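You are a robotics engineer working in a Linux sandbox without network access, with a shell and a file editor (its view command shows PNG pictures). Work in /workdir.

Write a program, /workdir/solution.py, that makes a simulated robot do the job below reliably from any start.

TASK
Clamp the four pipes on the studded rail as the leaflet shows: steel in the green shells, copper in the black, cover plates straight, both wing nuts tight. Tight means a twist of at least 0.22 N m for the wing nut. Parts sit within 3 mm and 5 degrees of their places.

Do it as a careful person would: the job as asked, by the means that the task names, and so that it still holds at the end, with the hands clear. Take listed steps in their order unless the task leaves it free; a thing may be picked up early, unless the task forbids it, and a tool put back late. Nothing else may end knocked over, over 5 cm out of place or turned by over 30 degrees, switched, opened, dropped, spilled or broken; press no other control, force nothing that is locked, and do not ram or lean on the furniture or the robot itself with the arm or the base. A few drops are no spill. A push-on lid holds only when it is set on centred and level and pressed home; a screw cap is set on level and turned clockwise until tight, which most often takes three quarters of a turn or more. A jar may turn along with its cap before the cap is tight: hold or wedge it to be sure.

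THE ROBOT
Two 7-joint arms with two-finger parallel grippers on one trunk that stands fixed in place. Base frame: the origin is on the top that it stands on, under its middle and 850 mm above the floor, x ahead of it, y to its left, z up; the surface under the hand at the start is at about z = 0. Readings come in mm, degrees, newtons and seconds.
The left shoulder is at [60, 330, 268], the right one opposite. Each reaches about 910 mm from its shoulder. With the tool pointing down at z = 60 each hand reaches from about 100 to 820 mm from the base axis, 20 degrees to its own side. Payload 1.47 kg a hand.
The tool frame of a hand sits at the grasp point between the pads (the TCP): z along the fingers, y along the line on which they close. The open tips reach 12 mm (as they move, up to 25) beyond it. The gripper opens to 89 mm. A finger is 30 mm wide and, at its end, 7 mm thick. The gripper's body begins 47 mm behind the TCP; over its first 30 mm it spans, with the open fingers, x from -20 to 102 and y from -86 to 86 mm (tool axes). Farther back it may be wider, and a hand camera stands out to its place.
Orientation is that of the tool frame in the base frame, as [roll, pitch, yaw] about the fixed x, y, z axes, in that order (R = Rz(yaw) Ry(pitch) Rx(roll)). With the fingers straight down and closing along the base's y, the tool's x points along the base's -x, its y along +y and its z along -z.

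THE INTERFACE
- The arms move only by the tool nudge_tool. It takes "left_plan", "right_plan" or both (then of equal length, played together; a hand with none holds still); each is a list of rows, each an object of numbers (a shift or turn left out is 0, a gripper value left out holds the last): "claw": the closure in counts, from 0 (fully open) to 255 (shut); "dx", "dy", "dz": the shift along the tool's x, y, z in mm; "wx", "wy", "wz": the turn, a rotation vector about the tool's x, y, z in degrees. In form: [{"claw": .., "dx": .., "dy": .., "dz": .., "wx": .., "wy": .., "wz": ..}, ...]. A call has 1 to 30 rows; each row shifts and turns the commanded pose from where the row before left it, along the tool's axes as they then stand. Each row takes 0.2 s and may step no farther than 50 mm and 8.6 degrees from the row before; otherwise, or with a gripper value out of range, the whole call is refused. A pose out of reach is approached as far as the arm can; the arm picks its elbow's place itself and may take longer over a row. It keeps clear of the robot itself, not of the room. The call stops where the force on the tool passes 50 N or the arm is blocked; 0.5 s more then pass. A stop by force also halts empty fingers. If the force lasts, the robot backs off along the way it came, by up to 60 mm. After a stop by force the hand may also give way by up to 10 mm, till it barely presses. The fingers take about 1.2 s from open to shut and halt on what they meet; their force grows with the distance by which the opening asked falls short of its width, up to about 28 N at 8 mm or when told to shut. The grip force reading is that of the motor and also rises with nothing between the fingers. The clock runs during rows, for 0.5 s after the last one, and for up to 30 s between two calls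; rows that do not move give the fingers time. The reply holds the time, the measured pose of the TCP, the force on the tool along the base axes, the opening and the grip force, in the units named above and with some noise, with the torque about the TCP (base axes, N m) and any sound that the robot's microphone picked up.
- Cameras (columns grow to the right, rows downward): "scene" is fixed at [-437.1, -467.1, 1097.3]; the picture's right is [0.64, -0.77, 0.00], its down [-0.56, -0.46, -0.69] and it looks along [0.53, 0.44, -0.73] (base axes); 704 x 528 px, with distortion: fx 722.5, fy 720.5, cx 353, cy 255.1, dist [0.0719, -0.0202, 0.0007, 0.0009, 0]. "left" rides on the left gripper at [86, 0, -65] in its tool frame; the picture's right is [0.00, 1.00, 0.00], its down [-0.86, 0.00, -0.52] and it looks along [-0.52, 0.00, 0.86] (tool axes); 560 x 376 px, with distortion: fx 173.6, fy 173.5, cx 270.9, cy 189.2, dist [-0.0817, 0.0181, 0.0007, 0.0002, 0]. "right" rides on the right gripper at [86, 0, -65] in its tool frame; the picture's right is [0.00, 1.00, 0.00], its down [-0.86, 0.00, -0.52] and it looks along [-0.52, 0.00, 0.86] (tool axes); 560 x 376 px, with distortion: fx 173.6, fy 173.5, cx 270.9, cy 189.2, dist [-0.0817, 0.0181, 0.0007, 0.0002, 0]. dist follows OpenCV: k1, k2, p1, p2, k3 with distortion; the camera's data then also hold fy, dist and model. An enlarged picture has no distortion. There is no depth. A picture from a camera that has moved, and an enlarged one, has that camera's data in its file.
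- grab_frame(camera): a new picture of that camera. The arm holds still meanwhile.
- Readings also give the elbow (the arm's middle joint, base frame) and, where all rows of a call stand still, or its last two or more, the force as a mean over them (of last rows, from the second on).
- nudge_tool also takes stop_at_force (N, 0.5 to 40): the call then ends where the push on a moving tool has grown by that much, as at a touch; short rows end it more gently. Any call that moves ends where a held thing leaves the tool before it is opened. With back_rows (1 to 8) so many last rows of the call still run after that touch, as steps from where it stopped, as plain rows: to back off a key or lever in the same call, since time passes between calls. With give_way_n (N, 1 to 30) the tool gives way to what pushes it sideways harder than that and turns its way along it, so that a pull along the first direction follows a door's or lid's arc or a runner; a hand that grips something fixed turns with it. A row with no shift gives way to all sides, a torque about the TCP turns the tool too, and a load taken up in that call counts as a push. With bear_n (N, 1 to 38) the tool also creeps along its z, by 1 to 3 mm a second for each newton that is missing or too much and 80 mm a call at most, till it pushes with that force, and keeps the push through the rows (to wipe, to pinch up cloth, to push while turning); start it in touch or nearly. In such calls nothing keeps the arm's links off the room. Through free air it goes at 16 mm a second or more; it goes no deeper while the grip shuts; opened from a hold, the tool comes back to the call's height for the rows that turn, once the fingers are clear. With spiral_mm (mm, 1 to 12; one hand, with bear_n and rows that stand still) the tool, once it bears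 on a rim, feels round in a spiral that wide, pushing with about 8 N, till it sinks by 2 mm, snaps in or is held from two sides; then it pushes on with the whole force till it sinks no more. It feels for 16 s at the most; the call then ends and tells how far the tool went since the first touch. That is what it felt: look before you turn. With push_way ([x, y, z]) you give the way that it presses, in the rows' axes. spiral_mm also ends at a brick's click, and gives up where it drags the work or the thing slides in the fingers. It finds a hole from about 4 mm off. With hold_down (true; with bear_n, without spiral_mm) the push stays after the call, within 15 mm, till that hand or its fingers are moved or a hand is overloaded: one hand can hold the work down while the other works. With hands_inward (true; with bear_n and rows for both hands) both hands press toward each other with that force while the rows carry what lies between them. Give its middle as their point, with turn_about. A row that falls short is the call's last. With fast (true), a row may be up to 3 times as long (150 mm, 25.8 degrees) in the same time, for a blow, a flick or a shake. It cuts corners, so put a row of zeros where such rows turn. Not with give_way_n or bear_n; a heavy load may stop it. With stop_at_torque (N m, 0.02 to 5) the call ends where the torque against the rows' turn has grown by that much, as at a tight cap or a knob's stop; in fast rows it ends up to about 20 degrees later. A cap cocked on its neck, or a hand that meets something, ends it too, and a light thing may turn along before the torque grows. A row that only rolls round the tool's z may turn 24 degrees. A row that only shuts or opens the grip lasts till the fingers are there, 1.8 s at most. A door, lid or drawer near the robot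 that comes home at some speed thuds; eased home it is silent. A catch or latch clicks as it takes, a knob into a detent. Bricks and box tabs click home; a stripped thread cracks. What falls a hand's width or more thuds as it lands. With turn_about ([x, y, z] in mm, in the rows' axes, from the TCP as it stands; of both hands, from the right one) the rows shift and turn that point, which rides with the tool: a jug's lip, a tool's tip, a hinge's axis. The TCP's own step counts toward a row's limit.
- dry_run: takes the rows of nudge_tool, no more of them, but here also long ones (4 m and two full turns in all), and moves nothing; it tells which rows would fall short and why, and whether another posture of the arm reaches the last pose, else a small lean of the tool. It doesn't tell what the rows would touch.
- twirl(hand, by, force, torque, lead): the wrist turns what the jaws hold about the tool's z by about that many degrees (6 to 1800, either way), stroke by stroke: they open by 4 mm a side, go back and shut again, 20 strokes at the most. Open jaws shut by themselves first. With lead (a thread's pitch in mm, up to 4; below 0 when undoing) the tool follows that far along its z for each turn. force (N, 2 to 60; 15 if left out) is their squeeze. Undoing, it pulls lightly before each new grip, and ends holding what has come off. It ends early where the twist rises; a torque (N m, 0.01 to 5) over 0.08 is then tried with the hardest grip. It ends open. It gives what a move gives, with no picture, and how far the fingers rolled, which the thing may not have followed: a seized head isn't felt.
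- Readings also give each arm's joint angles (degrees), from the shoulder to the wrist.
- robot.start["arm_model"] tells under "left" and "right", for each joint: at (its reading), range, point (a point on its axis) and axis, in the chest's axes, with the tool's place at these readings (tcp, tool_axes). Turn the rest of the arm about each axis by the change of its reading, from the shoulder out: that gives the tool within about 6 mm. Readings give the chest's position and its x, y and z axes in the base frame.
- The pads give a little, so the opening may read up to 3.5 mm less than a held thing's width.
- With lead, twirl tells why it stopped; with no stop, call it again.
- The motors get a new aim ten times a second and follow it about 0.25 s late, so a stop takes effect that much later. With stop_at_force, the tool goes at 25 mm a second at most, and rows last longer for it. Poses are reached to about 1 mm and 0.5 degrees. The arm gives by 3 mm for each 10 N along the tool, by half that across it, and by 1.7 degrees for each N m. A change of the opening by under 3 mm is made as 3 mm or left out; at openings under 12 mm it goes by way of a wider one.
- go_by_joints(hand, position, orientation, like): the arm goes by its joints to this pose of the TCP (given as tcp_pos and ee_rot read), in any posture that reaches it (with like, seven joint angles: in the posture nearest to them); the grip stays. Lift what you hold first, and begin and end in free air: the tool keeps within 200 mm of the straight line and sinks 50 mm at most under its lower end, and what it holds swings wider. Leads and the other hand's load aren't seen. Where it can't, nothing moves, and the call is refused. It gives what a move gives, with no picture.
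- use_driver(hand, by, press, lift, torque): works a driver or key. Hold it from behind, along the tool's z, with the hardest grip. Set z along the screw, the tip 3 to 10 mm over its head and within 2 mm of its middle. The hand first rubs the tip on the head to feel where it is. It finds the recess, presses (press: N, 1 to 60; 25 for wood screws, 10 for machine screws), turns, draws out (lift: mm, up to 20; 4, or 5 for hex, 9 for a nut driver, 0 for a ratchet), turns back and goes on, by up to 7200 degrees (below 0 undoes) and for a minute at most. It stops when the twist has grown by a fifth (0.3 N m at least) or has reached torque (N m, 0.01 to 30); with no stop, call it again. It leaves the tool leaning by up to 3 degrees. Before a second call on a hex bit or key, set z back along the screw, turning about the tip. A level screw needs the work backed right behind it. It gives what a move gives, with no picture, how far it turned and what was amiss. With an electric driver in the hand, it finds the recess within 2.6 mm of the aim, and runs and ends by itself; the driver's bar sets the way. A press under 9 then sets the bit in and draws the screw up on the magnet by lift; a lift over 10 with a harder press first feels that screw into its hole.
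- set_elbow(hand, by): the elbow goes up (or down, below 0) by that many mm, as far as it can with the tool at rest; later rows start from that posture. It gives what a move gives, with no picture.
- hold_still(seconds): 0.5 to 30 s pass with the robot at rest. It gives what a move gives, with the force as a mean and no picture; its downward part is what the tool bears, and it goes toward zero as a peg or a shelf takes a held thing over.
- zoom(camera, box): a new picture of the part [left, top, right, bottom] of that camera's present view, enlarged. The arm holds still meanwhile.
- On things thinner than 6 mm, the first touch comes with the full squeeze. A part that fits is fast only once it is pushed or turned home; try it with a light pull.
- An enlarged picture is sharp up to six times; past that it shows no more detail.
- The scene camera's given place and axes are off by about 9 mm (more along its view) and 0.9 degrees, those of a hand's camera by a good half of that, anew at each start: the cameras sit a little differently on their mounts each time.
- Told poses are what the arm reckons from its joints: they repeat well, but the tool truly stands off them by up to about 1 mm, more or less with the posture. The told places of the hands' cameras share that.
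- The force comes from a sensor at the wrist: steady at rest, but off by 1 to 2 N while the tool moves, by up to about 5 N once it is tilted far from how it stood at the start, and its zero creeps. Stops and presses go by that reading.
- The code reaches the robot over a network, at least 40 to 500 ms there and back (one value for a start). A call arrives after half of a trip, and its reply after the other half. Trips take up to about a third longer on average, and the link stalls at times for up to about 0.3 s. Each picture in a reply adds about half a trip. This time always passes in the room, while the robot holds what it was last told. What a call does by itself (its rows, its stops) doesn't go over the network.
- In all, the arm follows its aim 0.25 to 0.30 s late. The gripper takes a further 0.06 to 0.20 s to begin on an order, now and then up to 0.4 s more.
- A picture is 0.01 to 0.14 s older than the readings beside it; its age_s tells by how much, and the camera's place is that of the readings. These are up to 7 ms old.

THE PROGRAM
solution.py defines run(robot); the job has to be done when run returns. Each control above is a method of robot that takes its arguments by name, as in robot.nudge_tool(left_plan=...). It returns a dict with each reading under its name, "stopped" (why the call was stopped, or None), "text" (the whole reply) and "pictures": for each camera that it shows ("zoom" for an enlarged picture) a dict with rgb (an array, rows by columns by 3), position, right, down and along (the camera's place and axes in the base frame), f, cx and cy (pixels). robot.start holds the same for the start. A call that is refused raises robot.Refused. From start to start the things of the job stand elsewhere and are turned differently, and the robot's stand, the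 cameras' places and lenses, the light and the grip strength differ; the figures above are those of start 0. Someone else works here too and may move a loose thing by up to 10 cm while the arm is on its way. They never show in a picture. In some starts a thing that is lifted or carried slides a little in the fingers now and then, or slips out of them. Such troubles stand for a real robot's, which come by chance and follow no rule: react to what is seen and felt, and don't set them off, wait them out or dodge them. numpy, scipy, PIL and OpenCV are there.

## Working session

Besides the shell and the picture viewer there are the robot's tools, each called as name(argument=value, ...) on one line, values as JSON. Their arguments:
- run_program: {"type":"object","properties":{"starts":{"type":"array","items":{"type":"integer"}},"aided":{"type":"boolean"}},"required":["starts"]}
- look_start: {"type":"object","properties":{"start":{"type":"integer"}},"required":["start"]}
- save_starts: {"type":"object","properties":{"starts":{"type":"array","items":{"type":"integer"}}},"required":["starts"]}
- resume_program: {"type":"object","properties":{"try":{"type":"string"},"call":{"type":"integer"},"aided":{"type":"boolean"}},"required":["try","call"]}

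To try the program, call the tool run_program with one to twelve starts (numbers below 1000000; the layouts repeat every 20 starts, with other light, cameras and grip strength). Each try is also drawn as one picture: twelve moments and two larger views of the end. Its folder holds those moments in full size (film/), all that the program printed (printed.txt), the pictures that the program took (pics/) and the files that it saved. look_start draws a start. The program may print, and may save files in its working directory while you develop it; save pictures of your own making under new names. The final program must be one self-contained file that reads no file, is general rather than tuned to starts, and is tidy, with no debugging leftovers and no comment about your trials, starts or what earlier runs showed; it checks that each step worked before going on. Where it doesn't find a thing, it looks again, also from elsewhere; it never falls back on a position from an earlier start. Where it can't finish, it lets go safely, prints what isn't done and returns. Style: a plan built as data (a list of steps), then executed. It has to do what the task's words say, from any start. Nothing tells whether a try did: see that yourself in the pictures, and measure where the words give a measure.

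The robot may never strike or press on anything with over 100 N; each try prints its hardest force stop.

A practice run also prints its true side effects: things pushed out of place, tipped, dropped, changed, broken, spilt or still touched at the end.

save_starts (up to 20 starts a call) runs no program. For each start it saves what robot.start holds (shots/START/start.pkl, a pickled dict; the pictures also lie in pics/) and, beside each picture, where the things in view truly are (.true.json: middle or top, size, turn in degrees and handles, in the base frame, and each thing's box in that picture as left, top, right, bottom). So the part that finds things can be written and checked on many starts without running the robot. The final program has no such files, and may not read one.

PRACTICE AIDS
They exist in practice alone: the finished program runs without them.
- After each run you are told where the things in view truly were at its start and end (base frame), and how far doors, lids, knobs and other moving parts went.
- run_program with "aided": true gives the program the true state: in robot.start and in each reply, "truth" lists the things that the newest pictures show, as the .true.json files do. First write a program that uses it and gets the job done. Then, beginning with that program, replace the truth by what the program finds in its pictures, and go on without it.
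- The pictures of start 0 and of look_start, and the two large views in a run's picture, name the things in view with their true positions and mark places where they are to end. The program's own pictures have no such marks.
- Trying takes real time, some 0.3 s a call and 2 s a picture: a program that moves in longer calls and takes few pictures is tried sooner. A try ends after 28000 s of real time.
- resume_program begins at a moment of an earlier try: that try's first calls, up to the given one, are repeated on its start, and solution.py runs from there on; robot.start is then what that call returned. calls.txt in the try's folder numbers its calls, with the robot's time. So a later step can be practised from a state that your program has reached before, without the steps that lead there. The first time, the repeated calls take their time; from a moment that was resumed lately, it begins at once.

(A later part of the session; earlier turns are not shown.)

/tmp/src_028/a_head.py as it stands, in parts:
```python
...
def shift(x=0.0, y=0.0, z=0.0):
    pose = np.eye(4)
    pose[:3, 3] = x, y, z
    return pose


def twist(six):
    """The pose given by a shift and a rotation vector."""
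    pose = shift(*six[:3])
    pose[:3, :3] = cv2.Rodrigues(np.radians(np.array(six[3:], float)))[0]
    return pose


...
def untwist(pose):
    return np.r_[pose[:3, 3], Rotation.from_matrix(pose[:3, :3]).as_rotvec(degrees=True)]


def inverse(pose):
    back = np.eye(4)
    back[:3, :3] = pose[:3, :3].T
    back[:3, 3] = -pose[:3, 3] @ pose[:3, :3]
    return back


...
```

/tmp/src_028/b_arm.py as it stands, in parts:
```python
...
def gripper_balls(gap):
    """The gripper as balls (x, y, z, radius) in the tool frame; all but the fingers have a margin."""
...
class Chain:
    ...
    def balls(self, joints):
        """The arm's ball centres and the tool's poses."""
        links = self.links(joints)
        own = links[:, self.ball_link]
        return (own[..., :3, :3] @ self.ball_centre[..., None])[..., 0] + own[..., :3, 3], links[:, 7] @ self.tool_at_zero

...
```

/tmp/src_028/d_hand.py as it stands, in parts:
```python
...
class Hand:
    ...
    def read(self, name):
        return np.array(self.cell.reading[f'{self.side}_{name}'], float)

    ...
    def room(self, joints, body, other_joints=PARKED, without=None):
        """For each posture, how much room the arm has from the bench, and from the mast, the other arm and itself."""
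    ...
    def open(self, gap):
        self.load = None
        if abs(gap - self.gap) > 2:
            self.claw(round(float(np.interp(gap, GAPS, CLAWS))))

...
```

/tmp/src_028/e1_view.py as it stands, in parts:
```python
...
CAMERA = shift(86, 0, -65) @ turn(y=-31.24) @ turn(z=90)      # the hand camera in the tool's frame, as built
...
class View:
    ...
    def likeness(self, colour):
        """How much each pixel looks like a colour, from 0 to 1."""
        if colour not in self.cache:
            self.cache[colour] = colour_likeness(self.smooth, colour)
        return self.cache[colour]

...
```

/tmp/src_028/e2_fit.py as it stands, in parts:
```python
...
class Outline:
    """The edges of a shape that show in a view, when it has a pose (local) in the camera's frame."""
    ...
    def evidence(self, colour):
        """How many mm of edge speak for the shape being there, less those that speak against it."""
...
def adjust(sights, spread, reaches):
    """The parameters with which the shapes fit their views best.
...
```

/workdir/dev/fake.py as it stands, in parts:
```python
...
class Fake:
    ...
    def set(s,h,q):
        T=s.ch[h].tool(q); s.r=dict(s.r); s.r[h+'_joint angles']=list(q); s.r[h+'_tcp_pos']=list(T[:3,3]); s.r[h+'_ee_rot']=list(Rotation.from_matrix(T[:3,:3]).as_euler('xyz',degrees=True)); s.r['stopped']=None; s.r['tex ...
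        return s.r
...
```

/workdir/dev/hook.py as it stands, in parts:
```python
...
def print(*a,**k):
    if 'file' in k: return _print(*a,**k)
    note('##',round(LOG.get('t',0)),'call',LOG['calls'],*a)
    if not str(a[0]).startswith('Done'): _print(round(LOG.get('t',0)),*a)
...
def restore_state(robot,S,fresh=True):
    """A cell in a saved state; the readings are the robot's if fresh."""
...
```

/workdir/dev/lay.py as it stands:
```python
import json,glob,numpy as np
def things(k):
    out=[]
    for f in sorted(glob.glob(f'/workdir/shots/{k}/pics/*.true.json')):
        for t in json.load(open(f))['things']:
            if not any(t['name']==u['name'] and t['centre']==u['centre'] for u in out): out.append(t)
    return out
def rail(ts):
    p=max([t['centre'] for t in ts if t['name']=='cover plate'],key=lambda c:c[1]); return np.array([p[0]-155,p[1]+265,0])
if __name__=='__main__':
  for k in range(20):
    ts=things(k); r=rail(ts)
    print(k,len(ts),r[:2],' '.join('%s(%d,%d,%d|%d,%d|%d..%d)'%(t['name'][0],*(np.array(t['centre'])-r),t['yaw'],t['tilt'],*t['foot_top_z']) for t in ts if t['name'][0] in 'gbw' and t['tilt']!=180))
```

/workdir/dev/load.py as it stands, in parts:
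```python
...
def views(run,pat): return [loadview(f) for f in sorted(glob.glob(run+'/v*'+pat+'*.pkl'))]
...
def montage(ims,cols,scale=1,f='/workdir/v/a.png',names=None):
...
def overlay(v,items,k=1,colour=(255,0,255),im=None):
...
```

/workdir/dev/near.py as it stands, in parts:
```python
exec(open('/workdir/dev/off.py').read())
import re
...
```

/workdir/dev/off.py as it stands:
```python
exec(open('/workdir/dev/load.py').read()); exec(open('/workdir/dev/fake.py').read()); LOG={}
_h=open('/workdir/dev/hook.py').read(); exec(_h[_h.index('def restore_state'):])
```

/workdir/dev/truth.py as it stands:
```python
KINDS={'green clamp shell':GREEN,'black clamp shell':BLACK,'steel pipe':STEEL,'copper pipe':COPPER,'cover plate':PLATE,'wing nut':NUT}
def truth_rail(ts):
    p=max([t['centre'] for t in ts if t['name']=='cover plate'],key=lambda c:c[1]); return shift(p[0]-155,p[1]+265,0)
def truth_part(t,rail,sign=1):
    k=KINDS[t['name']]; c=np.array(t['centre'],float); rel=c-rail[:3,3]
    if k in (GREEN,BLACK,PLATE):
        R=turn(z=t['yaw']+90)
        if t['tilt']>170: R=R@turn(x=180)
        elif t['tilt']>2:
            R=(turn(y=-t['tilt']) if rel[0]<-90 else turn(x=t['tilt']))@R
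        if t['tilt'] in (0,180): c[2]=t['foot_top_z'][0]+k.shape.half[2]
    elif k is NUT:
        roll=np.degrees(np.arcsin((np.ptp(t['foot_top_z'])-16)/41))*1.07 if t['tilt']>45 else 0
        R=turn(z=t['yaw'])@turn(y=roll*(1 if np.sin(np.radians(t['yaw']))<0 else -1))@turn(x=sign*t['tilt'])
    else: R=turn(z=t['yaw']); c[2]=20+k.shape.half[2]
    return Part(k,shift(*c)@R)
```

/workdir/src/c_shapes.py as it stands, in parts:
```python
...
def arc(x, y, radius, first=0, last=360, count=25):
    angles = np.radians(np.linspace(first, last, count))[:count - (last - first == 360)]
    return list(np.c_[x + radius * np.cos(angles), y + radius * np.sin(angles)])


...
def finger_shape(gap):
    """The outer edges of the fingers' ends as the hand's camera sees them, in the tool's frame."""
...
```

```bash
cd /workdir && cat > /tmp/c1.py <<'E'
exec(open('/workdir/dev/load.py').read())
for run in sorted(glob.glob('/workdir/runs/02[2789]_*'))+sorted(glob.glob('/workdir/runs/01[68]_*')):
    fs=sorted(glob.glob(run+'/s*_choose.pkl'))
    if not fs: continue
    S=pickle.load(open(fs[0],'rb'))
    print(run[14:],*[untwist(inverse(CAMERA)@h[0]).round(1) for h in S['hands']])
vs=views('/workdir/runs/029_start110','calibrate')
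S=pickle.load(open('/workdir/runs/029_start110/s032_choose.pkl','rb'))
ims=[]
for v in vs:
    v.hand.camera=S['hands'][0 if v.hand.side=='right' else 1][0]
    ims.append(overlay(v,[Outline(v,finger_shape(v.gap),inverse(v.hand.camera))]))
montage(ims,2,1)
E
python3 /tmp/c1.py
```

```text
022_start45 [-2.4 -1.   1.9  0.2  0.  -0.2] [ 7.  -3.5  0.3  0.2  0.1 -0.7]
022_start48 [-1.6  2.5 -9.6  0.2 -0.  -0. ] [ -0.6  -1.1 -12.8   0.1  -0.2   0.4]
022_start52 [-0.7  1.2 10.5  0.2 -0.1 -0.1] [0.6 1.9 4.2 0.1 0.3 0.2]
022_start54 [ 1.5  1.9 -7.8  0.1 -0.2 -0.6] [-1.8  1.5  1.3  0.2  0.3 -0. ]
028_start20 [ 3.5 -3.2  3.6  0.2 -0.1 -0.2] [ 1.1 -0.6 -7.2  0.3  0.2  0.5]
028_start33 [-2.4 -2.4  1.6  0.2  0.  -0.5] [ 2.6  3.   2.4  0.   0.3 -0.2]
028_start36 [ 1.6 -6.  -3.4  0.2  0.3 -0.2] [ 3.  -0.4 -4.4  0.1  0.3 -0. ]
028_start51 [ 2.2 -2.5 -1.3  0.1  0.1  0.1] [-5.4 -2.   7.3  0.1 -0.1 -0.3]
028_start67 [-3.6 -7.1  0.9  0.2 -0.1  0. ] [  2.2  -3.  -11.8  -0.1  -0.1  -0.2]
028_start69 [ 5.2  2.5 -0.1  0.1 -0.2 -0. ] [ 4.5 -3.8  2.9  0.3  0.1  0.1]
029_start100 [-1.4  5.1 -3.2  0.2  0.  -0.1] [-0.  -4.6  3.9  0.2 -0.3  0.3]
029_start101 [-1.5  1.8 -3.7  0.1  0.1  0. ] [4.8 3.2 4.6 0.1 0.4 0.3]
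029_start107 [ 2.  -3.   3.9  0.3 -0.2  0.4] [ 2.8  0.5 -1.   0.2 -0.1  0.2]
029_start110 [ 2.8  6.3 -1.  -0.1  0.1  0.1] [-5.5  3.  -2.1  0.2 -0.2 -0.1]
029_start111 [ 0.4  5.2  3.6  0.2 -0.3 -0.1] [ 4.   0.9  1.   0.  -0.  -0. ]
029_start113 [ 0.9  1.8 -0.4  0.2 -0.  -0.1] [-6.2  0.3  1.2  0.1 -0.1 -0.4]
029_start116 [-2.   0.5  5.6  0.3 -0.1 -0.1] [-4.   2.7  3.9  0.1  0.1 -0.5]
029_start118 [-7.  -4.2 -2.1  0.2 -0.2  0.3] [ 3.3  2.6 11.8  0.1  0.3 -0.2]
018_start45 [-2.3 -1.   1.9  0.2  0.  -0.2] [ 7.  -3.5  0.3  0.2  0.1 -0.7]
018_start48 [-1.6  2.5 -9.6  0.2 -0.  -0. ] [ -0.5  -1.4 -12.9   0.2  -0.2   0.4]
018_start52 [-0.7  1.2 10.5  0.2 -0.1 -0.1] [0.6 1.9 4.2 0.1 0.3 0.2]
018_start54 [ 1.5  1.9 -7.8  0.1 -0.2 -0.6] [-1.8  1.5  1.3  0.2  0.3 -0. ]
```

View /workdir/v/a.png

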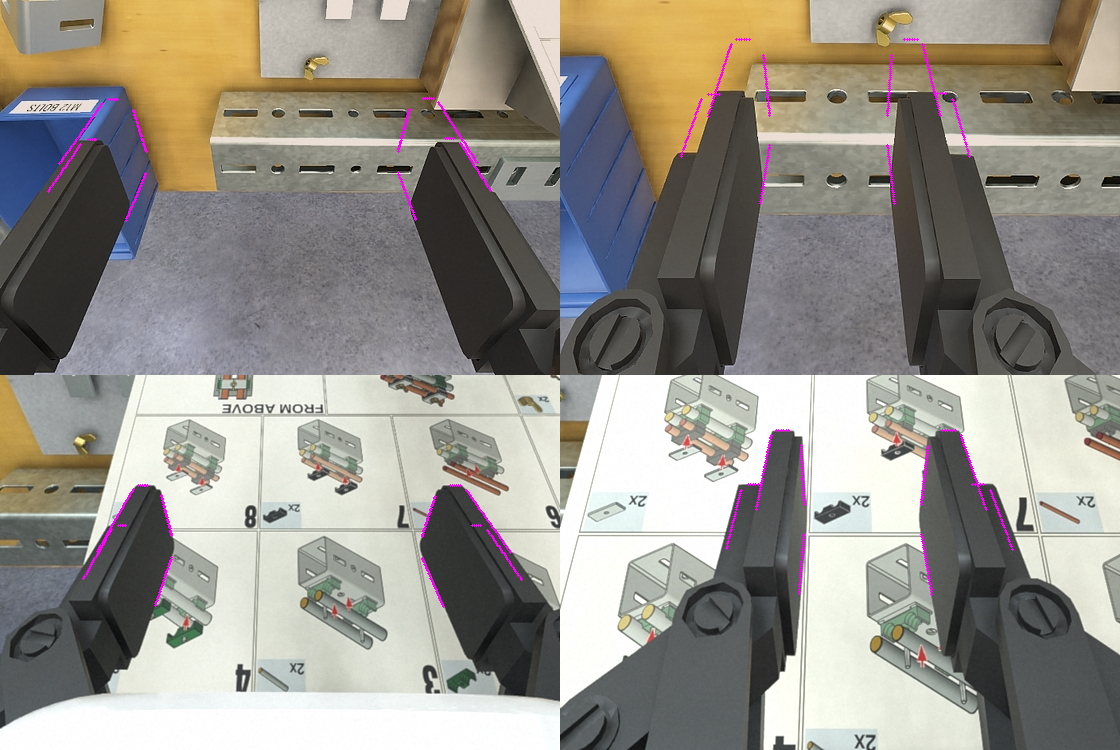

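```bash
cd /workdir && cat > /tmp/c2.py <<'E'
exec(open('/workdir/dev/load.py').read())
def fit_camera(views,camera):
    sights=lambda camera:[(view, finger_shape(view.gap), 'black', [], lambda six: inverse(camera @ twist(six))) for view in views]
    camera=camera@twist(adjust(sights(camera),[6,6,8,.01,.01,.01],[9,6,4,2.5,1.5,1]))
    camera=camera@twist(adjust(sights(camera),[3,3,3,.6,.6,.6],[1.5,1,.7,.7]))
    outs=[Outline(v,finger_shape(v.gap),inverse(camera)) for v in views]
    return sum(o.evidence('black') for o in outs)/sum(o.weights.sum() for o in outs),camera
for run in sorted(glob.glob('/workdir/runs/02[2789]_*'))+sorted(glob.glob('/workdir/runs/01[6]_*')):
    vs=views(run,'calibrate')
    for side in('right','left'):
        w=[v for v in vs if v.hand.side==side]
        if not w: continue
        t=time.time(); res=[fit_camera(w,CAMERA@shift(x,y,0)) for x,y in [(0,0)]+arc(0,0,8,count=7)]
        best=max(res,key=lambda r:r[0])
        print(run[14:],side[0],untwist(inverse(CAMERA)@best[1]).round(1),np.array([r[0] for r in res]).round(2),'%.1fs'%(time.time()-t))
E
python3 /tmp/c2.py
```

```text
022_start45 r [-2.4 -1.   1.9  0.2  0.  -0.2] [ 0.72 -0.02  0.06  0.72  0.72  0.72  0.72] 0.9s
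022_start45 l [ 7.  -3.6  0.3  0.1  0.1 -0.7] [ 0.61  0.61  0.61 -0.47 -0.33 -0.23  0.61] 0.9s
022_start48 r [-1.6  2.5 -9.6  0.2 -0.  -0. ] [ 0.68 -0.3   0.68  0.68  0.68  0.68  0.37] 0.8s
022_start48 l [ -0.5  -1.1 -12.8   0.1  -0.2   0.4] [ 0.78 -0.19 -0.08  0.73  0.78  0.69  0.69] 0.8s
022_start52 r [-0.7  1.2 10.5  0.2 -0.1 -0.1] [ 0.61 -0.14  0.34  0.61  0.61  0.61 -0.03] 0.9s
022_start52 l [0.6 1.9 4.2 0.1 0.3 0.2] [0.65 0.65 0.65 0.65 0.14 0.65 0.65] 0.9s
022_start54 r [ 1.5  1.9 -7.8  0.1 -0.2 -0.6] [ 0.57  0.57  0.57  0.57 -0.05  0.57  0.57] 1.2s
022_start54 l [-1.8  1.5  1.3  0.2  0.3 -0. ] [0.72 0.15 0.72 0.72 0.72 0.72 0.72] 1.1s
027_start28 r [-0.5 -1.1 -3.8  0.1  0.   0.2] [0.64 0.64 0.64 0.64 0.64 0.64 0.64] 0.8s
027_start28 l [ 3.2 -0.5 10.8  0.1  0.  -0.4] [0.63 0.63 0.31 0.2  0.09 0.11 0.63] 0.9s
027_start34 r [-0.7 -1.1 -4.1  0.3 -0.1 -0.7] [0.57 0.57 0.65 0.65 0.57 0.57 0.57] 0.7s
027_start34 l [ -5.1   1.6 -10.3   0.1   0.    0. ] [ 0.69 -0.29 -0.29  0.69  0.69  0.69  0.04] 0.6s
028_start20 r [ 3.5 -3.2  3.6  0.2 -0.1 -0.2] [ 0.71  0.71  0.18 -0.46 -0.49  0.71  0.71] 0.6s
028_start20 l [ 1.1 -0.6 -7.2  0.3  0.2  0.5] [ 0.79  0.79  0.79  0.79 -0.03  0.79  0.79] 0.6s
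028_start33 r [-2.4 -2.4  1.6  0.2  0.  -0.5] [ 0.65 -0.55  0.09  0.09  0.65  0.65  0.65] 0.6s
028_start33 l [ 2.6  3.   2.4  0.1  0.3 -0.2] [0.63 0.63 0.63 0.63 0.07 0.19 0.63] 0.8s
028_start36 r [ 1.6 -6.  -3.4  0.2  0.3 -0.2] [ 0.7   0.7   0.39 -0.37 -0.46  0.7   0.7 ] 0.7s
028_start36 l [ 3.  -0.4 -4.4  0.1  0.3 -0. ] [ 0.76  0.75  0.76  0.57 -0.37  0.76  0.76] 0.6s
028_start51 r [ 2.2 -2.5 -1.3  0.1  0.1  0.1] [ 0.64  0.64  0.64 -0.41 -0.41  0.64  0.64] 0.7s
028_start51 l [-5.4 -2.   7.3  0.1 -0.1 -0.3] [ 0.66 -0.26 -0.31 -0.2   0.66  0.66 -0.05] 0.7s
028_start67 r [-3.6 -7.1  0.9  0.2 -0.1  0.1] [ 0.61 -0.49 -0.5  -0.19  0.61  0.61  0.61] 0.7s
028_start67 l [  2.2  -3.  -11.8  -0.1  -0.1  -0.2] [ 0.62  0.62  0.62 -0.39 -0.31  0.55  0.62] 0.7s
028_start69 r [ 5.2  2.5 -0.1  0.1 -0.2 -0. ] [ 0.61  0.61  0.61 -0.45 -0.53 -0.11  0.61] 0.8s
028_start69 l [ 4.7 -3.1  1.9  0.3 -0.   0. ] [ 0.69  0.69  0.69 -0.27 -0.36  0.14  0.69] 0.7s
029_start100 r [-1.4  5.1 -3.2  0.2  0.  -0.1] [ 0.49 -0.16  0.49  0.49  0.49  0.04 -0.16] 0.7s
029_start100 l [-0.  -4.6  3.9  0.2 -0.3  0.3] [ 0.75 -0.29 -0.33 -0.15  0.8   0.75  0.75] 0.7s
029_start101 r [-1.5  1.8 -3.7  0.1  0.1  0. ] [0.64 0.64 0.64 0.64 0.64 0.64 0.64] 0.7s
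029_start101 l [4.8 3.3 4.6 0.1 0.4 0.3] [ 0.67  0.67  0.67  0.34 -0.46 -0.04  0.67] 0.8s
029_start107 r [ 2.  -3.   3.9  0.3 -0.2  0.4] [ 0.7   0.7   0.7  -0.12 -0.    0.7   0.7 ] 0.7s
029_start107 l [ 2.8  0.5 -1.   0.2 -0.1  0.2] [ 0.71  0.71  0.71  0.71 -0.34  0.71  0.71] 0.7s
029_start110 r [ 2.3 -2.5 12.9  0.2  0.3 -0.4] [-0.17 -0.14 -0.18 -0.17 -0.12  0.04  0.67] 0.7s
029_start110 l [-5.5  3.  -2.1  0.2 -0.2 -0.1] [ 0.73 -0.29 -0.26  0.73  0.73  0.73  0.05] 0.7s
029_start111 r [ 0.4  5.2  3.6  0.2 -0.3 -0.1] [ 0.62 -0.02  0.62  0.62  0.62  0.62 -0.01] 0.7s
029_start111 l [ 5.1 -8.8  2.7 -0.  -0.1 -0. ] [-0.7  -0.69 -0.82 -0.88 -0.81 -0.4  -0.39] 0.7s
029_start113 r [ 0.9  1.8 -0.4  0.2 -0.  -0.1] [0.64 0.63 0.63 0.63 0.04 0.64 0.64] 0.7s
029_start113 l [-6.2  0.3  1.2  0.1 -0.1 -0.4] [ 0.65 -0.29 -0.29  0.65  0.65  0.65 -0.04] 0.9s
029_start116 r [-2.   0.5  5.6  0.3 -0.1 -0.1] [ 0.68 -0.03  0.14  0.68  0.68  0.68  0.68] 0.8s
029_start116 l [-4.   2.7  3.9  0.1  0.1 -0.5] [ 0.68 -0.21  0.68  0.68  0.68  0.68  0.68] 0.8s
029_start118 r [-7.  -4.2 -2.1  0.2 -0.2  0.3] [ 0.63 -0.45 -0.46  0.63  0.63  0.63 -0.4 ] 0.7s
029_start118 l [ 3.3  2.6 11.8  0.1  0.3 -0.2] [ 0.67  0.67  0.67  0.67 -0.26 -0.14  0.67] 0.8s
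016_start40 r [-0.4  0.8 -3.9  0.1  0.1  0.2] [0.64 0.64 0.64 0.64 0.64 0.64 0.64] 0.7s
016_start40 l [ 1.2 -0.8  4.4  0.3  0.   0.2] [0.74 0.74 0.26 0.63 0.74 0.74 0.74] 0.7s
016_start41 r [-0.3 -0.7  3.8  0.2  0.1 -0.3] [0.66 0.66 0.66 0.39 0.66 0.66 0.66] 0.7s
016_start41 l [ 4.  -1.9  2.   0.2  0.2  0.2] [ 0.67  0.67  0.67 -0.57 -0.53 -0.02  0.67] 0.7s
016_start42 r [ 1.  -1.3  0.4  0.1  0.1 -0.5] [ 0.48  0.48  0.48  0.04 -0.07  0.48  0.48] 0.7s
016_start42 l [-1.  -0.1  0.7  0.3  0.4  0.2] [0.77 0.77 0.77 0.77 0.77 0.77 0.77] 0.7s
016_start43 r [ 2.9  1.9  1.3  0.1 -0.2 -0.2] [ 0.69  0.69  0.69  0.69 -0.18  0.69  0.69] 0.7s
016_start43 l [1.1 3.  9.1 0.1 0.3 0.2] [0.58 0.58 0.58 0.58 0.14 0.58 0.58] 0.7s
016_start44 r [-0.8  4.8  1.5  0.2 -0.2 -0. ] [ 0.63 -0.08  0.63  0.63  0.63  0.63 -0.02] 0.7s
016_start44 l [-0.7  1.8  8.4  0.1  0.3  0.2] [ 0.63 -0.02  0.02  0.63  0.64  0.63  0.63] 0.6s
016_start46 r [ 3.2 -1.5  1.6  0.2  0.  -0.3] [ 0.72  0.72  0.72  0.72 -0.48  0.72  0.72] 0.6s
016_start46 l [ 6.3 -2.3  1.5  0.1  0.3 -0.6] [ 0.67  0.67  0.67 -0.55 -0.46 -0.04  0.67] 0.7s
016_start47 r [ 1.2 -4.6 -3.6  0.1  0.2  0.3] [ 0.73  0.73  0.73  0.3  -0.25  0.73  0.73] 0.6s
016_start47 l [ 3.3  0.4 -3.9  0.1  0.2 -0.1] [ 0.69  0.69  0.69 -0.3  -0.21  0.03  0.69] 0.7s
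016_start49 r [-7.9  4.2  9.6 -0.  -0.1 -0.1] [ 0.1  -0.51 -0.51  0.66  0.66  0.66 -0.44] 0.7s
016_start49 l [ 0.3 -0.8  2.6  0.2  0.1  0. ] [0.73 0.73 0.73 0.73 0.73 0.73 0.73] 0.8s
016_start50 r [-0.9  2.1 -2.9  0.2  0.1 -0.2] [0.64 0.64 0.64 0.64 0.64 0.64 0.64] 0.7s
016_start50 l [-1.9  5.1  1.6  0.1 -0.3 -0.3] [ 0.63 -0.22  0.63  0.63  0.63  0.63  0.04] 0.7s
016_start53 r [ 3.  -5.2  8.8  0.3  0.2 -0.1] [ 0.06  0.06 -0.23 -0.5  -0.42  0.09  0.66] 0.7s
016_start53 l [-1.8 -1.8  7.   0.2  0.3 -0.4] [ 0.64  0.64 -0.21 -0.21  0.64  0.64  0.64] 0.8s
```

```bash
cd /workdir && cat > /tmp/c1.py <<'E'
exec(open('/workdir/dev/load.py').read())
vs=views('/workdir/runs/029_start111','calibrate')
S=pickle.load(open('/workdir/runs/029_start111/s%s'%sorted(f for f in os.listdir('/workdir/runs/029_start111') if f.endswith('choose.pkl'))[0][1:],'rb'))
ims=[]
for v in vs[2:]:
    v.hand.camera=S['hands'][0 if v.hand.side=='right' else 1][0]
    ims.append(overlay(v,[Outline(v,finger_shape(v.gap),inverse(v.hand.camera))]))
for v in vs[2:]: ims.append(v.likeness('black')*255)
montage(ims,2,1)
E
python3 /tmp/c1.py
```

```text
(no output)
```

View /workdir/v/a.png

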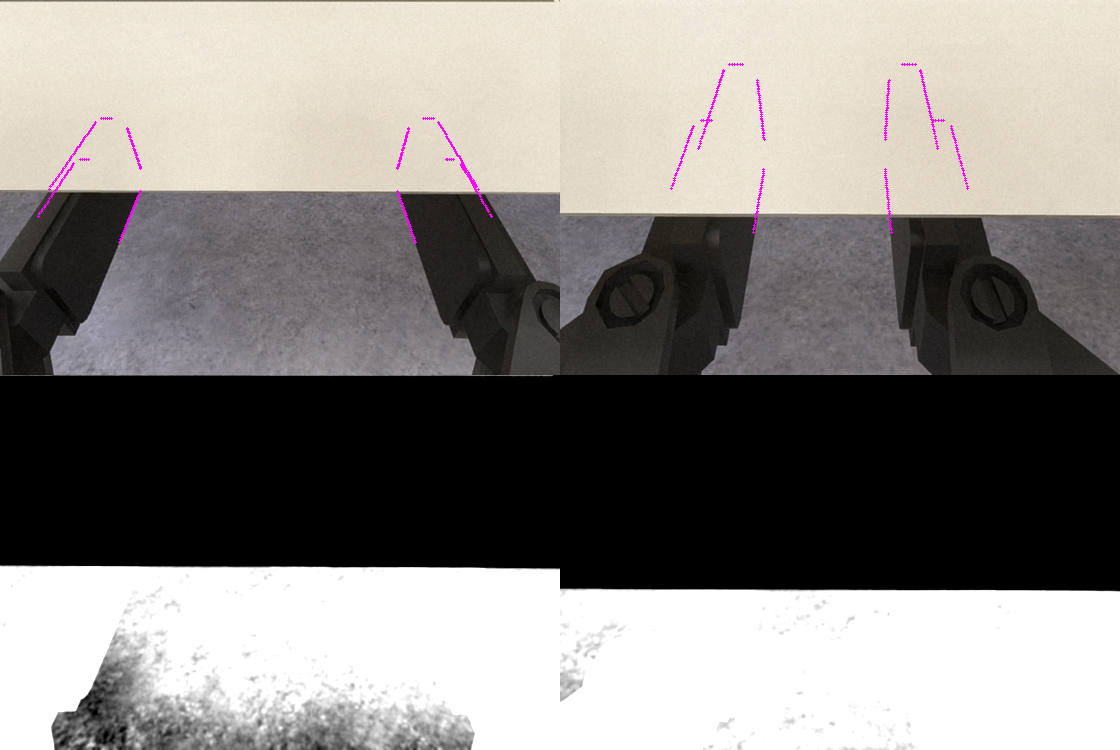

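```bash
cd /workdir && ls runs/029_start111/pics | head -5; head -8 runs/029_start111/moves.txt | cut -c1-200; cat > /tmp/c1.py <<'E'
exec(open('/workdir/dev/load.py').read())
import re
for run in sorted(glob.glob('/workdir/runs/02[2789]_*'))+sorted(glob.glob('/workdir/runs/01[6]_*')):
    fs=sorted(glob.glob(run+'/s*_choose.pkl'))
    if not fs: continue
    S=pickle.load(open(fs[0],'rb'))
    if 'start' not in S: continue
    st=S['start']
    print(run[14:],S['board'][:2,3].round(),'L',st['left_tcp_pos'],st['left_ee_rot'],'R',st['right_tcp_pos'],st['right_ee_rot'])
E
python3 /tmp/c1.py
```

```text
000_left.json
000_left.png
000_right.json
000_right.png
000_scene.json
2 2 r nudge [-55. -35.  40. 127.  22.  82. 156.] [ 411.7 -346.8  309.3] 30.0 [0.1 0.  0. ] 
4 4 r nudge [-55. -35.  40. 127.  22.  82. 156.] [ 411.7 -346.8  309.2] 88.9 [ 0.1 -0.2  0.1] 
6 6 l nudge [  21.   20.   19.   80.   -7.   82. -140.] [525.6  -2.7 304.8] 30.0 [-0.1  0.   0.1] 
8 8 l nudge [  21.   20.   19.   80.   -7.   82. -140.] [525.6  -2.8 304.7] 88.9 [0. 0. 0.] 
9 9 l go_by [  22.   23.   20.   63.   -8.   94. -140.] [526.   -2.5 374.2] 88.9 [-0.2  0.3  0.1] 
10 12 l go_by [ 52. -34. -49.  98. -25. 104.  -2.] [403.3 476.5 434. ] 88.9 [-0.2  0.2 -0.6] 
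11 14 r go_by [-79. -74.  61. 123.  60. 104. 150.] [ 430.1 -189.3  247.4] 88.9 [ 0.2 -0.3 -0.1] 
21 25 r go_by [-42. -46.  33.  98.  30. 111.  61.] [ 323.4 -164.8  502.7] 88.9 [0.2 0.1 0.3] 
022_start45 [285. 101.] L [318.1, 36.8, 366.5] [179.9, -0.1, 179.8] R [335.7, -318.9, 411.8] [179.8, 0.2, 179.9]
022_start48 [235. 249.] L [381.5, 88.2, 359.3] [180.0, 0.0, 180.0] R [362.3, -148.6, 400.7] [-179.9, 0.0, 180.0]
022_start52 [285.  49.] L [461.6, -29.2, 314.8] [179.9, -0.1, 180.0] R [357.7, -532.3, 375.9] [179.8, -0.1, 179.9]
022_start54 [236. 249.] L [344.4, 184.9, 388.4] [180.0, 0.0, 179.9] R [362.1, -149.7, 395.1] [-179.9, 0.0, 179.9]
028_start20 [235. 250.] L [343.3, 189.1, 392.4] [179.7, -0.1, 179.7] R [420.2, -194.6, 306.1] [-180.0, 0.0, 180.0]
028_start33 [285. 100.] L [461.6, 31.2, 373.9] [180.0, 0.0, 179.9] R [390.6, -513.7, 379.5] [179.9, 0.1, 179.9]
028_start36 [235. 150.] L [381.2, 89.2, 334.1] [-180.0, 0.0, -180.0] R [344.5, -186.1, 332.0] [-180.0, 0.0, 180.0]
028_start51 [235. 150.] L [390.1, 35.8, 327.1] [-180.0, 0.0, 180.0] R [353.7, -298.4, 387.1] [179.4, 0.2, -179.8]
028_start67 [285.  50.] L [319.1, -28.9, 400.0] [-180.0, 0.0, -180.0] R [401.1, -420.0, 364.8] [-180.0, 0.0, -180.0]
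028_start69 [285. 100.] L [319.8, 28.0, 399.8] [-179.9, 0.0, -179.9] R [337.4, -382.2, 394.7] [180.0, 0.0, -180.0]
029_start100 [235. 250.] L [363.6, 145.4, 340.1] [-180.0, 0.0, 180.0] R [369.9, -127.0, 361.1] [179.9, -0.1, 179.9]
029_start101 [235. 150.] L [391.4, 13.0, 345.3] [180.0, 0.0, -180.0] R [345.0, -308.8, 352.5] [180.0, 0.0, 180.0]
029_start107 [285.  50.] L [387.1, -60.4, 330.7] [-180.0, 0.0, 180.0] R [332.9, -415.5, 409.2] [179.9, -0.1, -179.9]
029_start110 [285. 150.] L [385.4, 69.9, 313.8] [-180.0, 0.0, 180.0] R [387.0, -253.7, 323.5] [180.0, 0.1, -180.0]
029_start111 [235. 150.] L [525.6, -2.8, 304.9] [-180.0, 0.0, -180.0] R [411.6, -346.7, 309.3] [179.9, 0.0, 179.8]
029_start113 [285. 100.] L [461.6, -28.8, 307.0] [-180.0, -0.1, -180.0] R [379.9, -479.6, 308.7] [180.0, 0.0, 180.0]
029_start116 [235. 150.] L [379.5, 94.1, 336.1] [-180.0, 0.0, 179.7] R [377.2, -267.8, 317.2] [-179.9, 0.1, 180.0]
029_start118 [285. 100.] L [390.6, 36.3, 303.9] [180.0, 0.0, -179.8] R [337.8, -404.0, 394.0] [-180.0, 0.0, 180.0]
```

View /workdir/runs/029_start111/film.png

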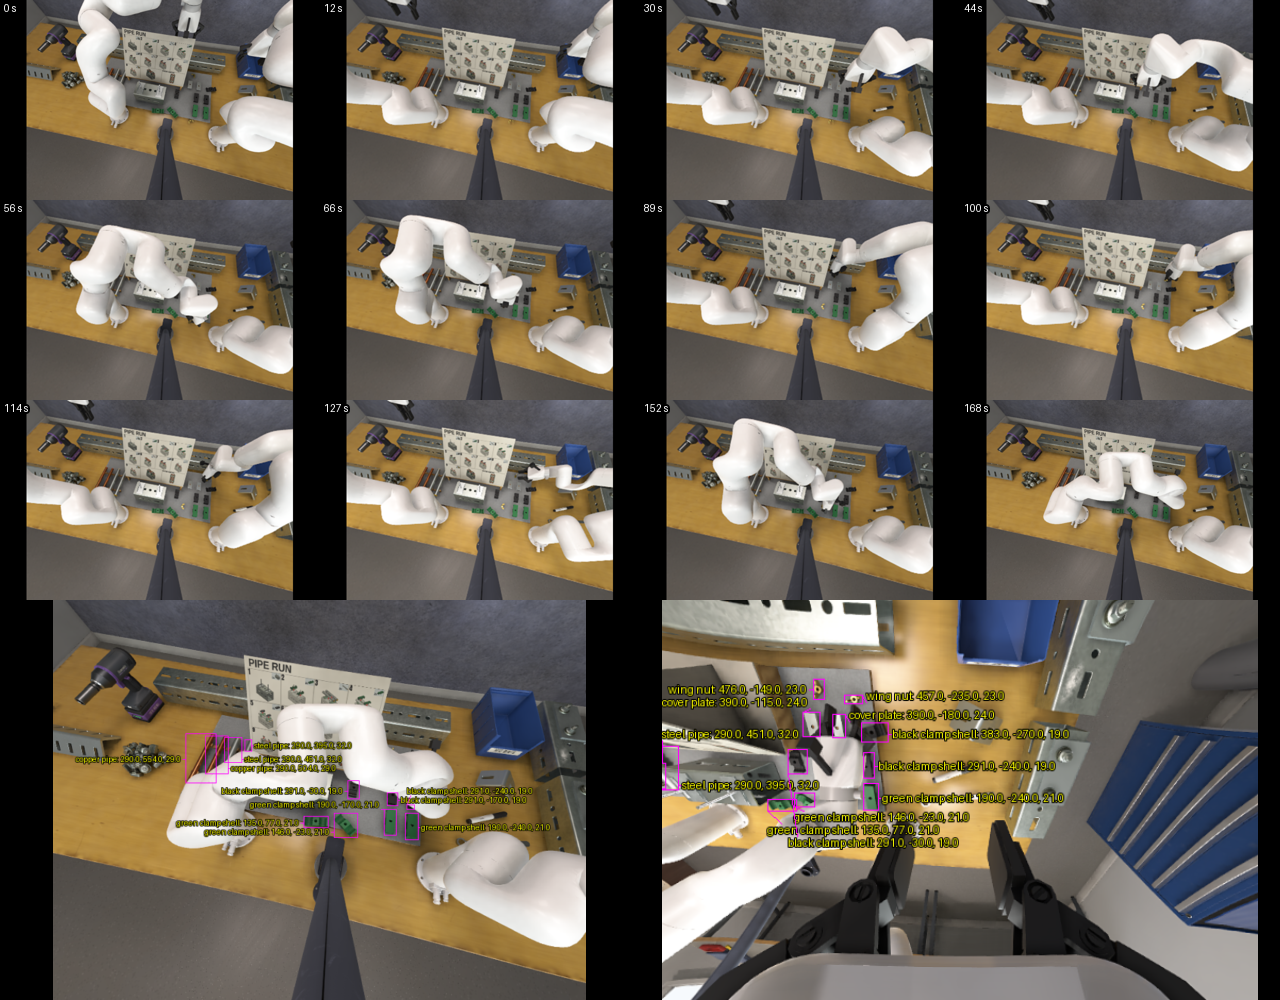

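```bash
cd /workdir && awk '$1>=20 && $1<=110' runs/029_start116/moves.txt | cut -c1-135 | uniq -f2 | head -70; python3 -c "
import pickle,glob
S=pickle.load(open(sorted(glob.glob('runs/029_start116/s*choose.pkl'))[0],'rb'))
print(S['start']['arm_model']['right']['range'])"; grep -c REFUSED runs/02[2-9]_*/log.txt | grep -v ':0'
```

```text
21 22 r go_by [  70.  -50.  -26.  147.  -20.   80. -124.] [ 275.5 -178.4  260.6] 88.7 [ 0.2 -0.4  0.2] 
29 31 r nudge [  70.  -49.  -26.  147.  -20.   80. -124.] [ 275.9 -178.2  260.7] 26.7 [ 0.3 -0.1 -0.2] 
30 32 r go_by [ 69. -45. -37. 147.  35.  43. -76.] [342.3 -47.  359.7] 26.7 [0.1 0.  0. ] 
31 34 r go_by [ 67. -40. -50. 151.  90.   5. -30.] [ 496.2 -199.3  264.7] 26.7 [-0.2 -0.1 -0.4] 
32 36 r go_by [ 72. -39. -66. 154. 146. -40.  14.] [ 281.  -315.7   96.7] 26.7 [-0.3 -0.8 -0.2] 
34 43 r go_by [ 108.  -45.  -75.  149.  127.  -59. -125.] [ 300.2 -287.5  102.6] 26.7 [ 0.1 -0.2 -0.2] 
36 49 r go_by [  80.  -47.  -65.  156.  134.  -47. -146.] [ 278.8 -311.1   98.2] 26.7 [-0.1 -0.2 -0.3] 
38 52 r nudge stop_a [  84.  -43.  -73.  159.  129.  -39. -143.] [ 282.  -304.8   63.4] 26.7 [ 0.1 -0.1  0. ] 
39 55 r nudge stop_a [  91.  -38.  -80.  160.  125.  -31. -138.] [ 285.5 -298.    34.6] 26.7 [ 0.  -0.1 -0.3] 
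40 56 r nudge [  91.  -38.  -80.  160.  125.  -31. -138.] [ 285.3 -298.    34.3] 9.9 [ 0.1  0.  -0.1] 
42 58 r nudge [  84.  -44.  -69.  157.  132.  -41. -143.] [ 285.1 -297.8   79.3] 9.9 [ 0.  -0.2 -0.5] 
43 58 r go_by [  84.  -44.  -69.  157.  132.  -41. -143.] [ 285.1 -297.8   79.3] 9.9 [ 0.  -0.2 -0.5] 
51 59 r nudge [  81.  -50.  -61.  154.  137.  -51. -144.] [ 285.2 -297.5  124.7] 9.9 [ 0.1 -0.4 -0.6] 
52 60 r go_by [  84.  -43.  -69.  157.  133.  -41. -144.] [ 285.4 -297.9   79.3] 9.9 [ 0.3 -0.1  0. ] 
54 63 r nudge stop_a [  89.  -39.  -77.  159.  128.  -33. -141.] [ 285.3 -297.5   46.2] 9.9 [ 0.2 -0.3 -0.1] 
55 65 r nudge stop_a [  91.  -37.  -81.  159.  126.  -30. -140.] [ 284.8 -297.8   34.3] 9.9 [-0.5  0.1  0.8] stopped in row 8 (right ha
56 66 r nudge [  91.  -37.  -81.  159.  126.  -30. -140.] [ 284.9 -297.8   34.3] 18.3 [ 0.2 -0.2 -0.2] 
57 68 r nudge [  84.  -43.  -72.  159.  129.  -39. -143.] [ 282.2 -305.2   63.7] 18.3 [ 0.1 -0.1  0. ] 
58 68 r nudge [  82.  -45.  -69.  158.  132.  -42. -144.] [ 282.1 -304.5   79.1] 18.3 [ 0.5 -0.1 -0.4] 
60 74 r nudge [  82.  -45.  -69.  158.  132.  -42. -144.] [ 282.1 -304.5   78.8] 28.4 [ 0.2 -0.2 -0.2] 
61 75 r go_by [ 108.  -57.  -83.  140.  130.  -65. -139.] [ 311.3 -296.9  100.4] 28.4 [ 0.4 -0.1 -0.2] 
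63 78 r nudge stop_a [ 100.  -56.  -81.  151.  122.  -53. -135.] [ 302.  -294.1   67.4] 28.4 [ 0.3 -0.2 -0.2] 
64 80 r nudge stop_a [ 105.  -54.  -87.  152.  117.  -48. -131.] [ 301.5 -287.3   38.1] 28.4 [0.4 0.1 0. ] 
65 82 r nudge [ 105.  -53.  -88.  152.  117.  -48. -132.] [ 301.  -290.    37.8] 19.1 [-0.2 -5.8 -0.1] 
67 83 r nudge [ 101.  -55.  -79.  151.  124.  -54. -134.] [ 301.  -287.6   75.8] 0.0 [0.2 0.  0.1] stopped in row 3 (right hand): the h
68 85 r go_by [ 64. -53. -46. 151.  57.  12. -71.] [ 482.4 -180.4  376.8] 0.0 [-0.1  0.  -0.5] 
69 87 r go_by [ 27. -51. -13. 152. -10.  78.  -9.] [ 296.2 -286.5  252. ] 0.0 [0.1 0.1 0. ] 
72 91 r nudge [ 27. -50. -13. 152. -10.  78.  -9.] [ 297.2 -286.7  251.7] 18.8 [ 0.4  0.1 -0.3] 
73 93 r go_by [-12. -25.   6. 150. -82.  18.  46.] [ 516.4 -386.5  271.1] 18.8 [ 0.3  0.1 -0.4] 
74 95 r go_by [ -44.    1.   17.  149. -151.  -43.   98.] [ 283.5 -325.2   94.3] 18.8 [ 0.2 -0.2 -0.3] 
76 99 r nudge stop_a [ -42.    6.   18.  150. -149.  -35.   96.] [ 285.9 -310.3   61.7] 18.8 [ 0.   0.3 -0.1] 
77 101 r nudge stop_a [ -47.   12.   24.  151. -148.  -29.   96.] [ 286.8 -300.5   33.8] 18.8 [0.3 0.2 0.1] 
78 102 r nudge [ -46.   12.   24.  150. -149.  -29.   97.] [ 286.9 -300.5   33.8] 9.9 [0.3 0.2 0. ] 
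80 104 r nudge [ -45.    2.   23.  150. -148.  -38.  100.] [ 286.7 -300.4   78.6] 9.9 [ 0.3  0.  -0.5] 
81 104 r go_by [ -45.    2.   23.  150. -148.  -38.  100.] [ 286.7 -300.4   78.6] 9.9 [ 0.3  0.  -0.5] 
89 106 r nudge [ -45.   -6.   23.  148. -150.  -47.  104.] [ 286.7 -300.7  123. ] 9.9 [ 0.1  0.3 -0.3] 
90 107 r go_by [ -44.    3.   23.  150. -150.  -38.  101.] [ 287.1 -300.9   78.9] 9.9 [0.3 0.3 0. ] 
92 110 r nudge stop_a [ -44.    9.   22.  151. -148.  -31.   98.] [ 286.8 -300.4   45.7] 9.9 [0.3 0.1 0. ] 
93 112 r nudge stop_a [ -44.   12.   22.  151. -148.  -29.   96.] [ 286.6 -301.    33.7] 9.9 [0.4 0.  0.5] stopped in row 8 (right hand
94 113 r nudge [ -44.   12.   22.  151. -148.  -29.   96.] [ 286.6 -300.9   33.7] 18.3 [ 0.   0.3 -0.1] 
95 114 r nudge [ -44.    6.   20.  150. -150.  -35.   98.] [ 285.5 -311.2   61.5] 18.3 [-0.1  0.7 -0.3] 
96 115 r nudge [ -44.    2.   20.  150. -150.  -39.  100.] [ 285.9 -311.8   79.2] 18.3 [ 0.3  0.3 -0.1] 
98 118 r nudge [ -44.    3.   20.  150. -150.  -39.   99.] [ 285.7 -311.7   78.9] 26.4 [ 0.1  0.2 -0.2] 
99 122 r go_by [ -43.   -0.   18.  149. -151.  -42.  -80.] [ 284.7 -321.6   94.7] 26.4 [ 0.4  0.3 -0.2] 
101 126 r nudge stop_a [ -39.    9.   20.  146. -155.  -37.  -74.] [ 291.3 -308.5   61.4] 26.4 [0.2 0.3 0.2] 
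102 128 r nudge stop_a [ -38.   14.   20.  147. -154.  -31.  -76.] [ 290.9 -298.6   33.4] 26.4 [0.1 0.2 0.1] 
103 129 r nudge [ -38.   14.   20.  147. -154.  -31.  -76.] [ 290.9 -298.6   33.4] 9.9 [0.2 0.2 0.2] 
105 131 r nudge [ -38.    5.   20.  146. -154.  -40.  -72.] [ 290.8 -298.6   78.2] 9.9 [ 0.6  0.1 -0.1] 
106 131 r go_by [ -38.    5.   20.  146. -154.  -40.  -72.] [ 290.8 -298.6   78.2] 9.9 [ 0.6  0.1 -0.1] 
[[-175.0, 175.0], [-116.0, 118.0], [-175.0, 175.0], [-3.0, 181.0], [-175.0, 175.0], [-95.0, 178.0], [-175.0, 175.0]]
runs/022_start54/log.txt:3
runs/029_start107/log.txt:2
runs/029_start113/log.txt:2
runs/029_start116/log.txt:40
```

```bash
cd /workdir && cat > /tmp/c3.py <<'E'
exec(open('/workdir/dev/off.py').read())
import re
from numpy import array
for run in ['022_start54','029_start107','029_start113','029_start116']:
    S=pickle.load(open(sorted(glob.glob('/workdir/runs/'+run+'/s*choose.pkl'))[0],'rb'))
    class R: start=None
    R.start={}
    cell=restore_state(R,S,False); seen=set()
    for l in open('/workdir/runs/'+run+'/log.txt'):
        if not l.startswith('REFUSED'): continue
        a=eval(l[l.index('{'):l.index('}')+1]); js=eval(l[l.index('}')+1:].strip())
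        h=cell.hands[a['hand']=='left']; q0=js[a['hand']=='left']; q1=np.array(a['like'])
        key=tuple(q0.round())
        if key in seen: continue
        seen.add(key)
        qs=np.linspace(q0,q1,9); T=h.chain.balls(qs)[1]; P=T[:,:3,3]
        print(run,l[26:60],a['hand'],q0.round(),q1.round())
        print('   z',P[:,2].round(),'bulge',np.linalg.norm(P-np.linspace(P[0],P[-1],9),axis=1).max().round(),'tilt',np.degrees(np.arccos(-T[:,2,2])).round(),'self',h.room(qs,gripper_balls(10),js[a['hand']!='left'])[1].round())
E
python3 /tmp/c3.py; grep -B3 -A3 -n REFUSED runs/029_start113/log.txt | cut -c1-170
```

```text
022_start54 efused: it found no way there; not right [-19. -25. 101. 136.  36.  44. 147.] [ 33.  19.  44.  96. -14.  71.  81.]
   z [ 81. 133. 181. 221. 250. 267. 271. 263. 245.] bulge 109.0 tilt [ 0.  4.  7.  9. 10.  9.  8.  5.  0.] self [ 31.  51.  45.  48.  64.  73.  82.  94. 102.]
029_start107 efused: it found no way there; not right [-73.  -7.  53. 136. -25.  -4. -43.] [ -67.  -21.   47.  134. -109.  -72.   53.]
   z [294. 327. 352. 366. 370. 364. 351. 336. 321.] bulge 113.0 tilt [52. 59. 65. 68. 68. 67. 63. 57. 50.] self [106. 107. 108. 109. 110. 111. 112. 113. 110.]
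029_start113 efused: it found no way there; not right [-53.  -7.  73.  99.   7. 117. -42.] [ -27.   97.   95.   86.  -69.  155. -149.]
   z [348. 345. 334. 315. 285. 247. 199. 146.  87.] bulge 84.0 tilt [34. 41. 46. 50. 54. 56. 58. 61. 64.] self [123. 114. 114. 119. 135. 155. 160. 166. 180.]
029_start116 efused: it found no way there; not right [  84.  -44.  -69.  157.  132.  -41. -143.] [ 59. -23. -44. 150.  68.   7. -66.]
   z [ 79.  90. 109. 132. 158. 182. 202. 216. 222.] bulge 72.0 tilt [15. 20. 28. 35. 42. 46. 50. 51. 50.] self [ 79.  77.  76.  76.  77.  81.  86.  93. 102.]
029_start116 efused: it found no way there; not right [ -45.    2.   23.  150. -148.  -38.  100.] [-34.  -9.  24. 143. -81.   4.  55.]
   z [ 79.  83.  93. 106. 124. 144. 165. 187. 207.] bulge 49.0 tilt [21. 21. 24. 28. 32. 36. 40. 43. 46.] self [ 59.  80.  88.  95. 100. 103. 105. 108. 110.]
029_start116 efused: it found no way there; not right [ -38.    5.   20.  146. -154.  -40.  -72.] [ -6.  -9.  25. 147.  -8.  10. -42.]
   z [ 78.  91. 112. 136. 160. 178. 189. 192. 188.] bulge 113.0 tilt [19. 24. 31. 36. 40. 41. 40. 37. 32.] self [ 66. 103. 103. 103. 102. 101. 100. 100.  99.]
029_start116 efused: it found no way there; not right [ -12.    3.   10.  140. -122.  -22.  -21.] [  6.  -5.  20. 138.  -8.  34.  33.]
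   z [120. 141. 161. 177. 186. 188. 183. 175. 166.] bulge 103.0 tilt [31. 36. 40. 41. 40. 37. 31. 24. 15.] self [123. 124. 124. 125. 125. 126. 127. 127. 126.]
029_start116 efused: it found no way there; not right [   8.    4.  -32.  150. -146.  -40.   94.] [ 10.  -7. -18. 142. -86.   5.  56.]
   z [ 77.  81.  90. 103. 120. 140. 160. 181. 201.] bulge 47.0 tilt [21. 21. 24. 28. 32. 36. 40. 42. 44.] self [ 95. 105. 107. 109. 112. 114. 116. 118. 120.]
34-  identify ['v030_remeasure-r-wing'] [ 136. -385.   20.] -> [ 136.5 -384.8   20. ] yaw 44.9 up [0. 1. 0.] q 0.73 err [0.5 0.2 0. ] (yaw 45.0 tilt 90)
35-  gap 40.3 force [-0.2 -0.2  0.6] [ 0.   0.  -0.   0.   0.1  0. ]
36-  in hand 31 [-0.1  1.4  0.1] [-0.2  0.1 -0.5] gap 40.3 err [ 0.4  0.2 -0. ] (yaw 45.0 tilt 90)
37:REFUSED go_by_joints was refused: it found no way there; nothing moved {'hand': 'right', 'position': [426.9302095317346, -278.0697904682655, 87.44447503021485], 'like'
38:REFUSED go_by_joints was refused: it found no way there; nothing moved {'hand': 'right', 'position': [426.9302095317346, -278.0697904682655, 87.44447503021485], 'like'
39-## 112 call 74 wing nut tight on the right stud: the right arm finds no free way
40-  in hand 32 [-0.1  0.9  0.2] [-0.3  0.1 -0.4] gap 40.3 err [ 0.2 -0.  -0.3] (yaw 45.0 tilt 90)
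41-    move 79 {'stop_at_force': 3} [  0.   -0.2 -12.2] turn 0 gap 40 F [ 0.  -0.1  0.9] T [0.   0.   0.01] 2.5s stopped in row 8 (right hand): the force on the tool chan
```

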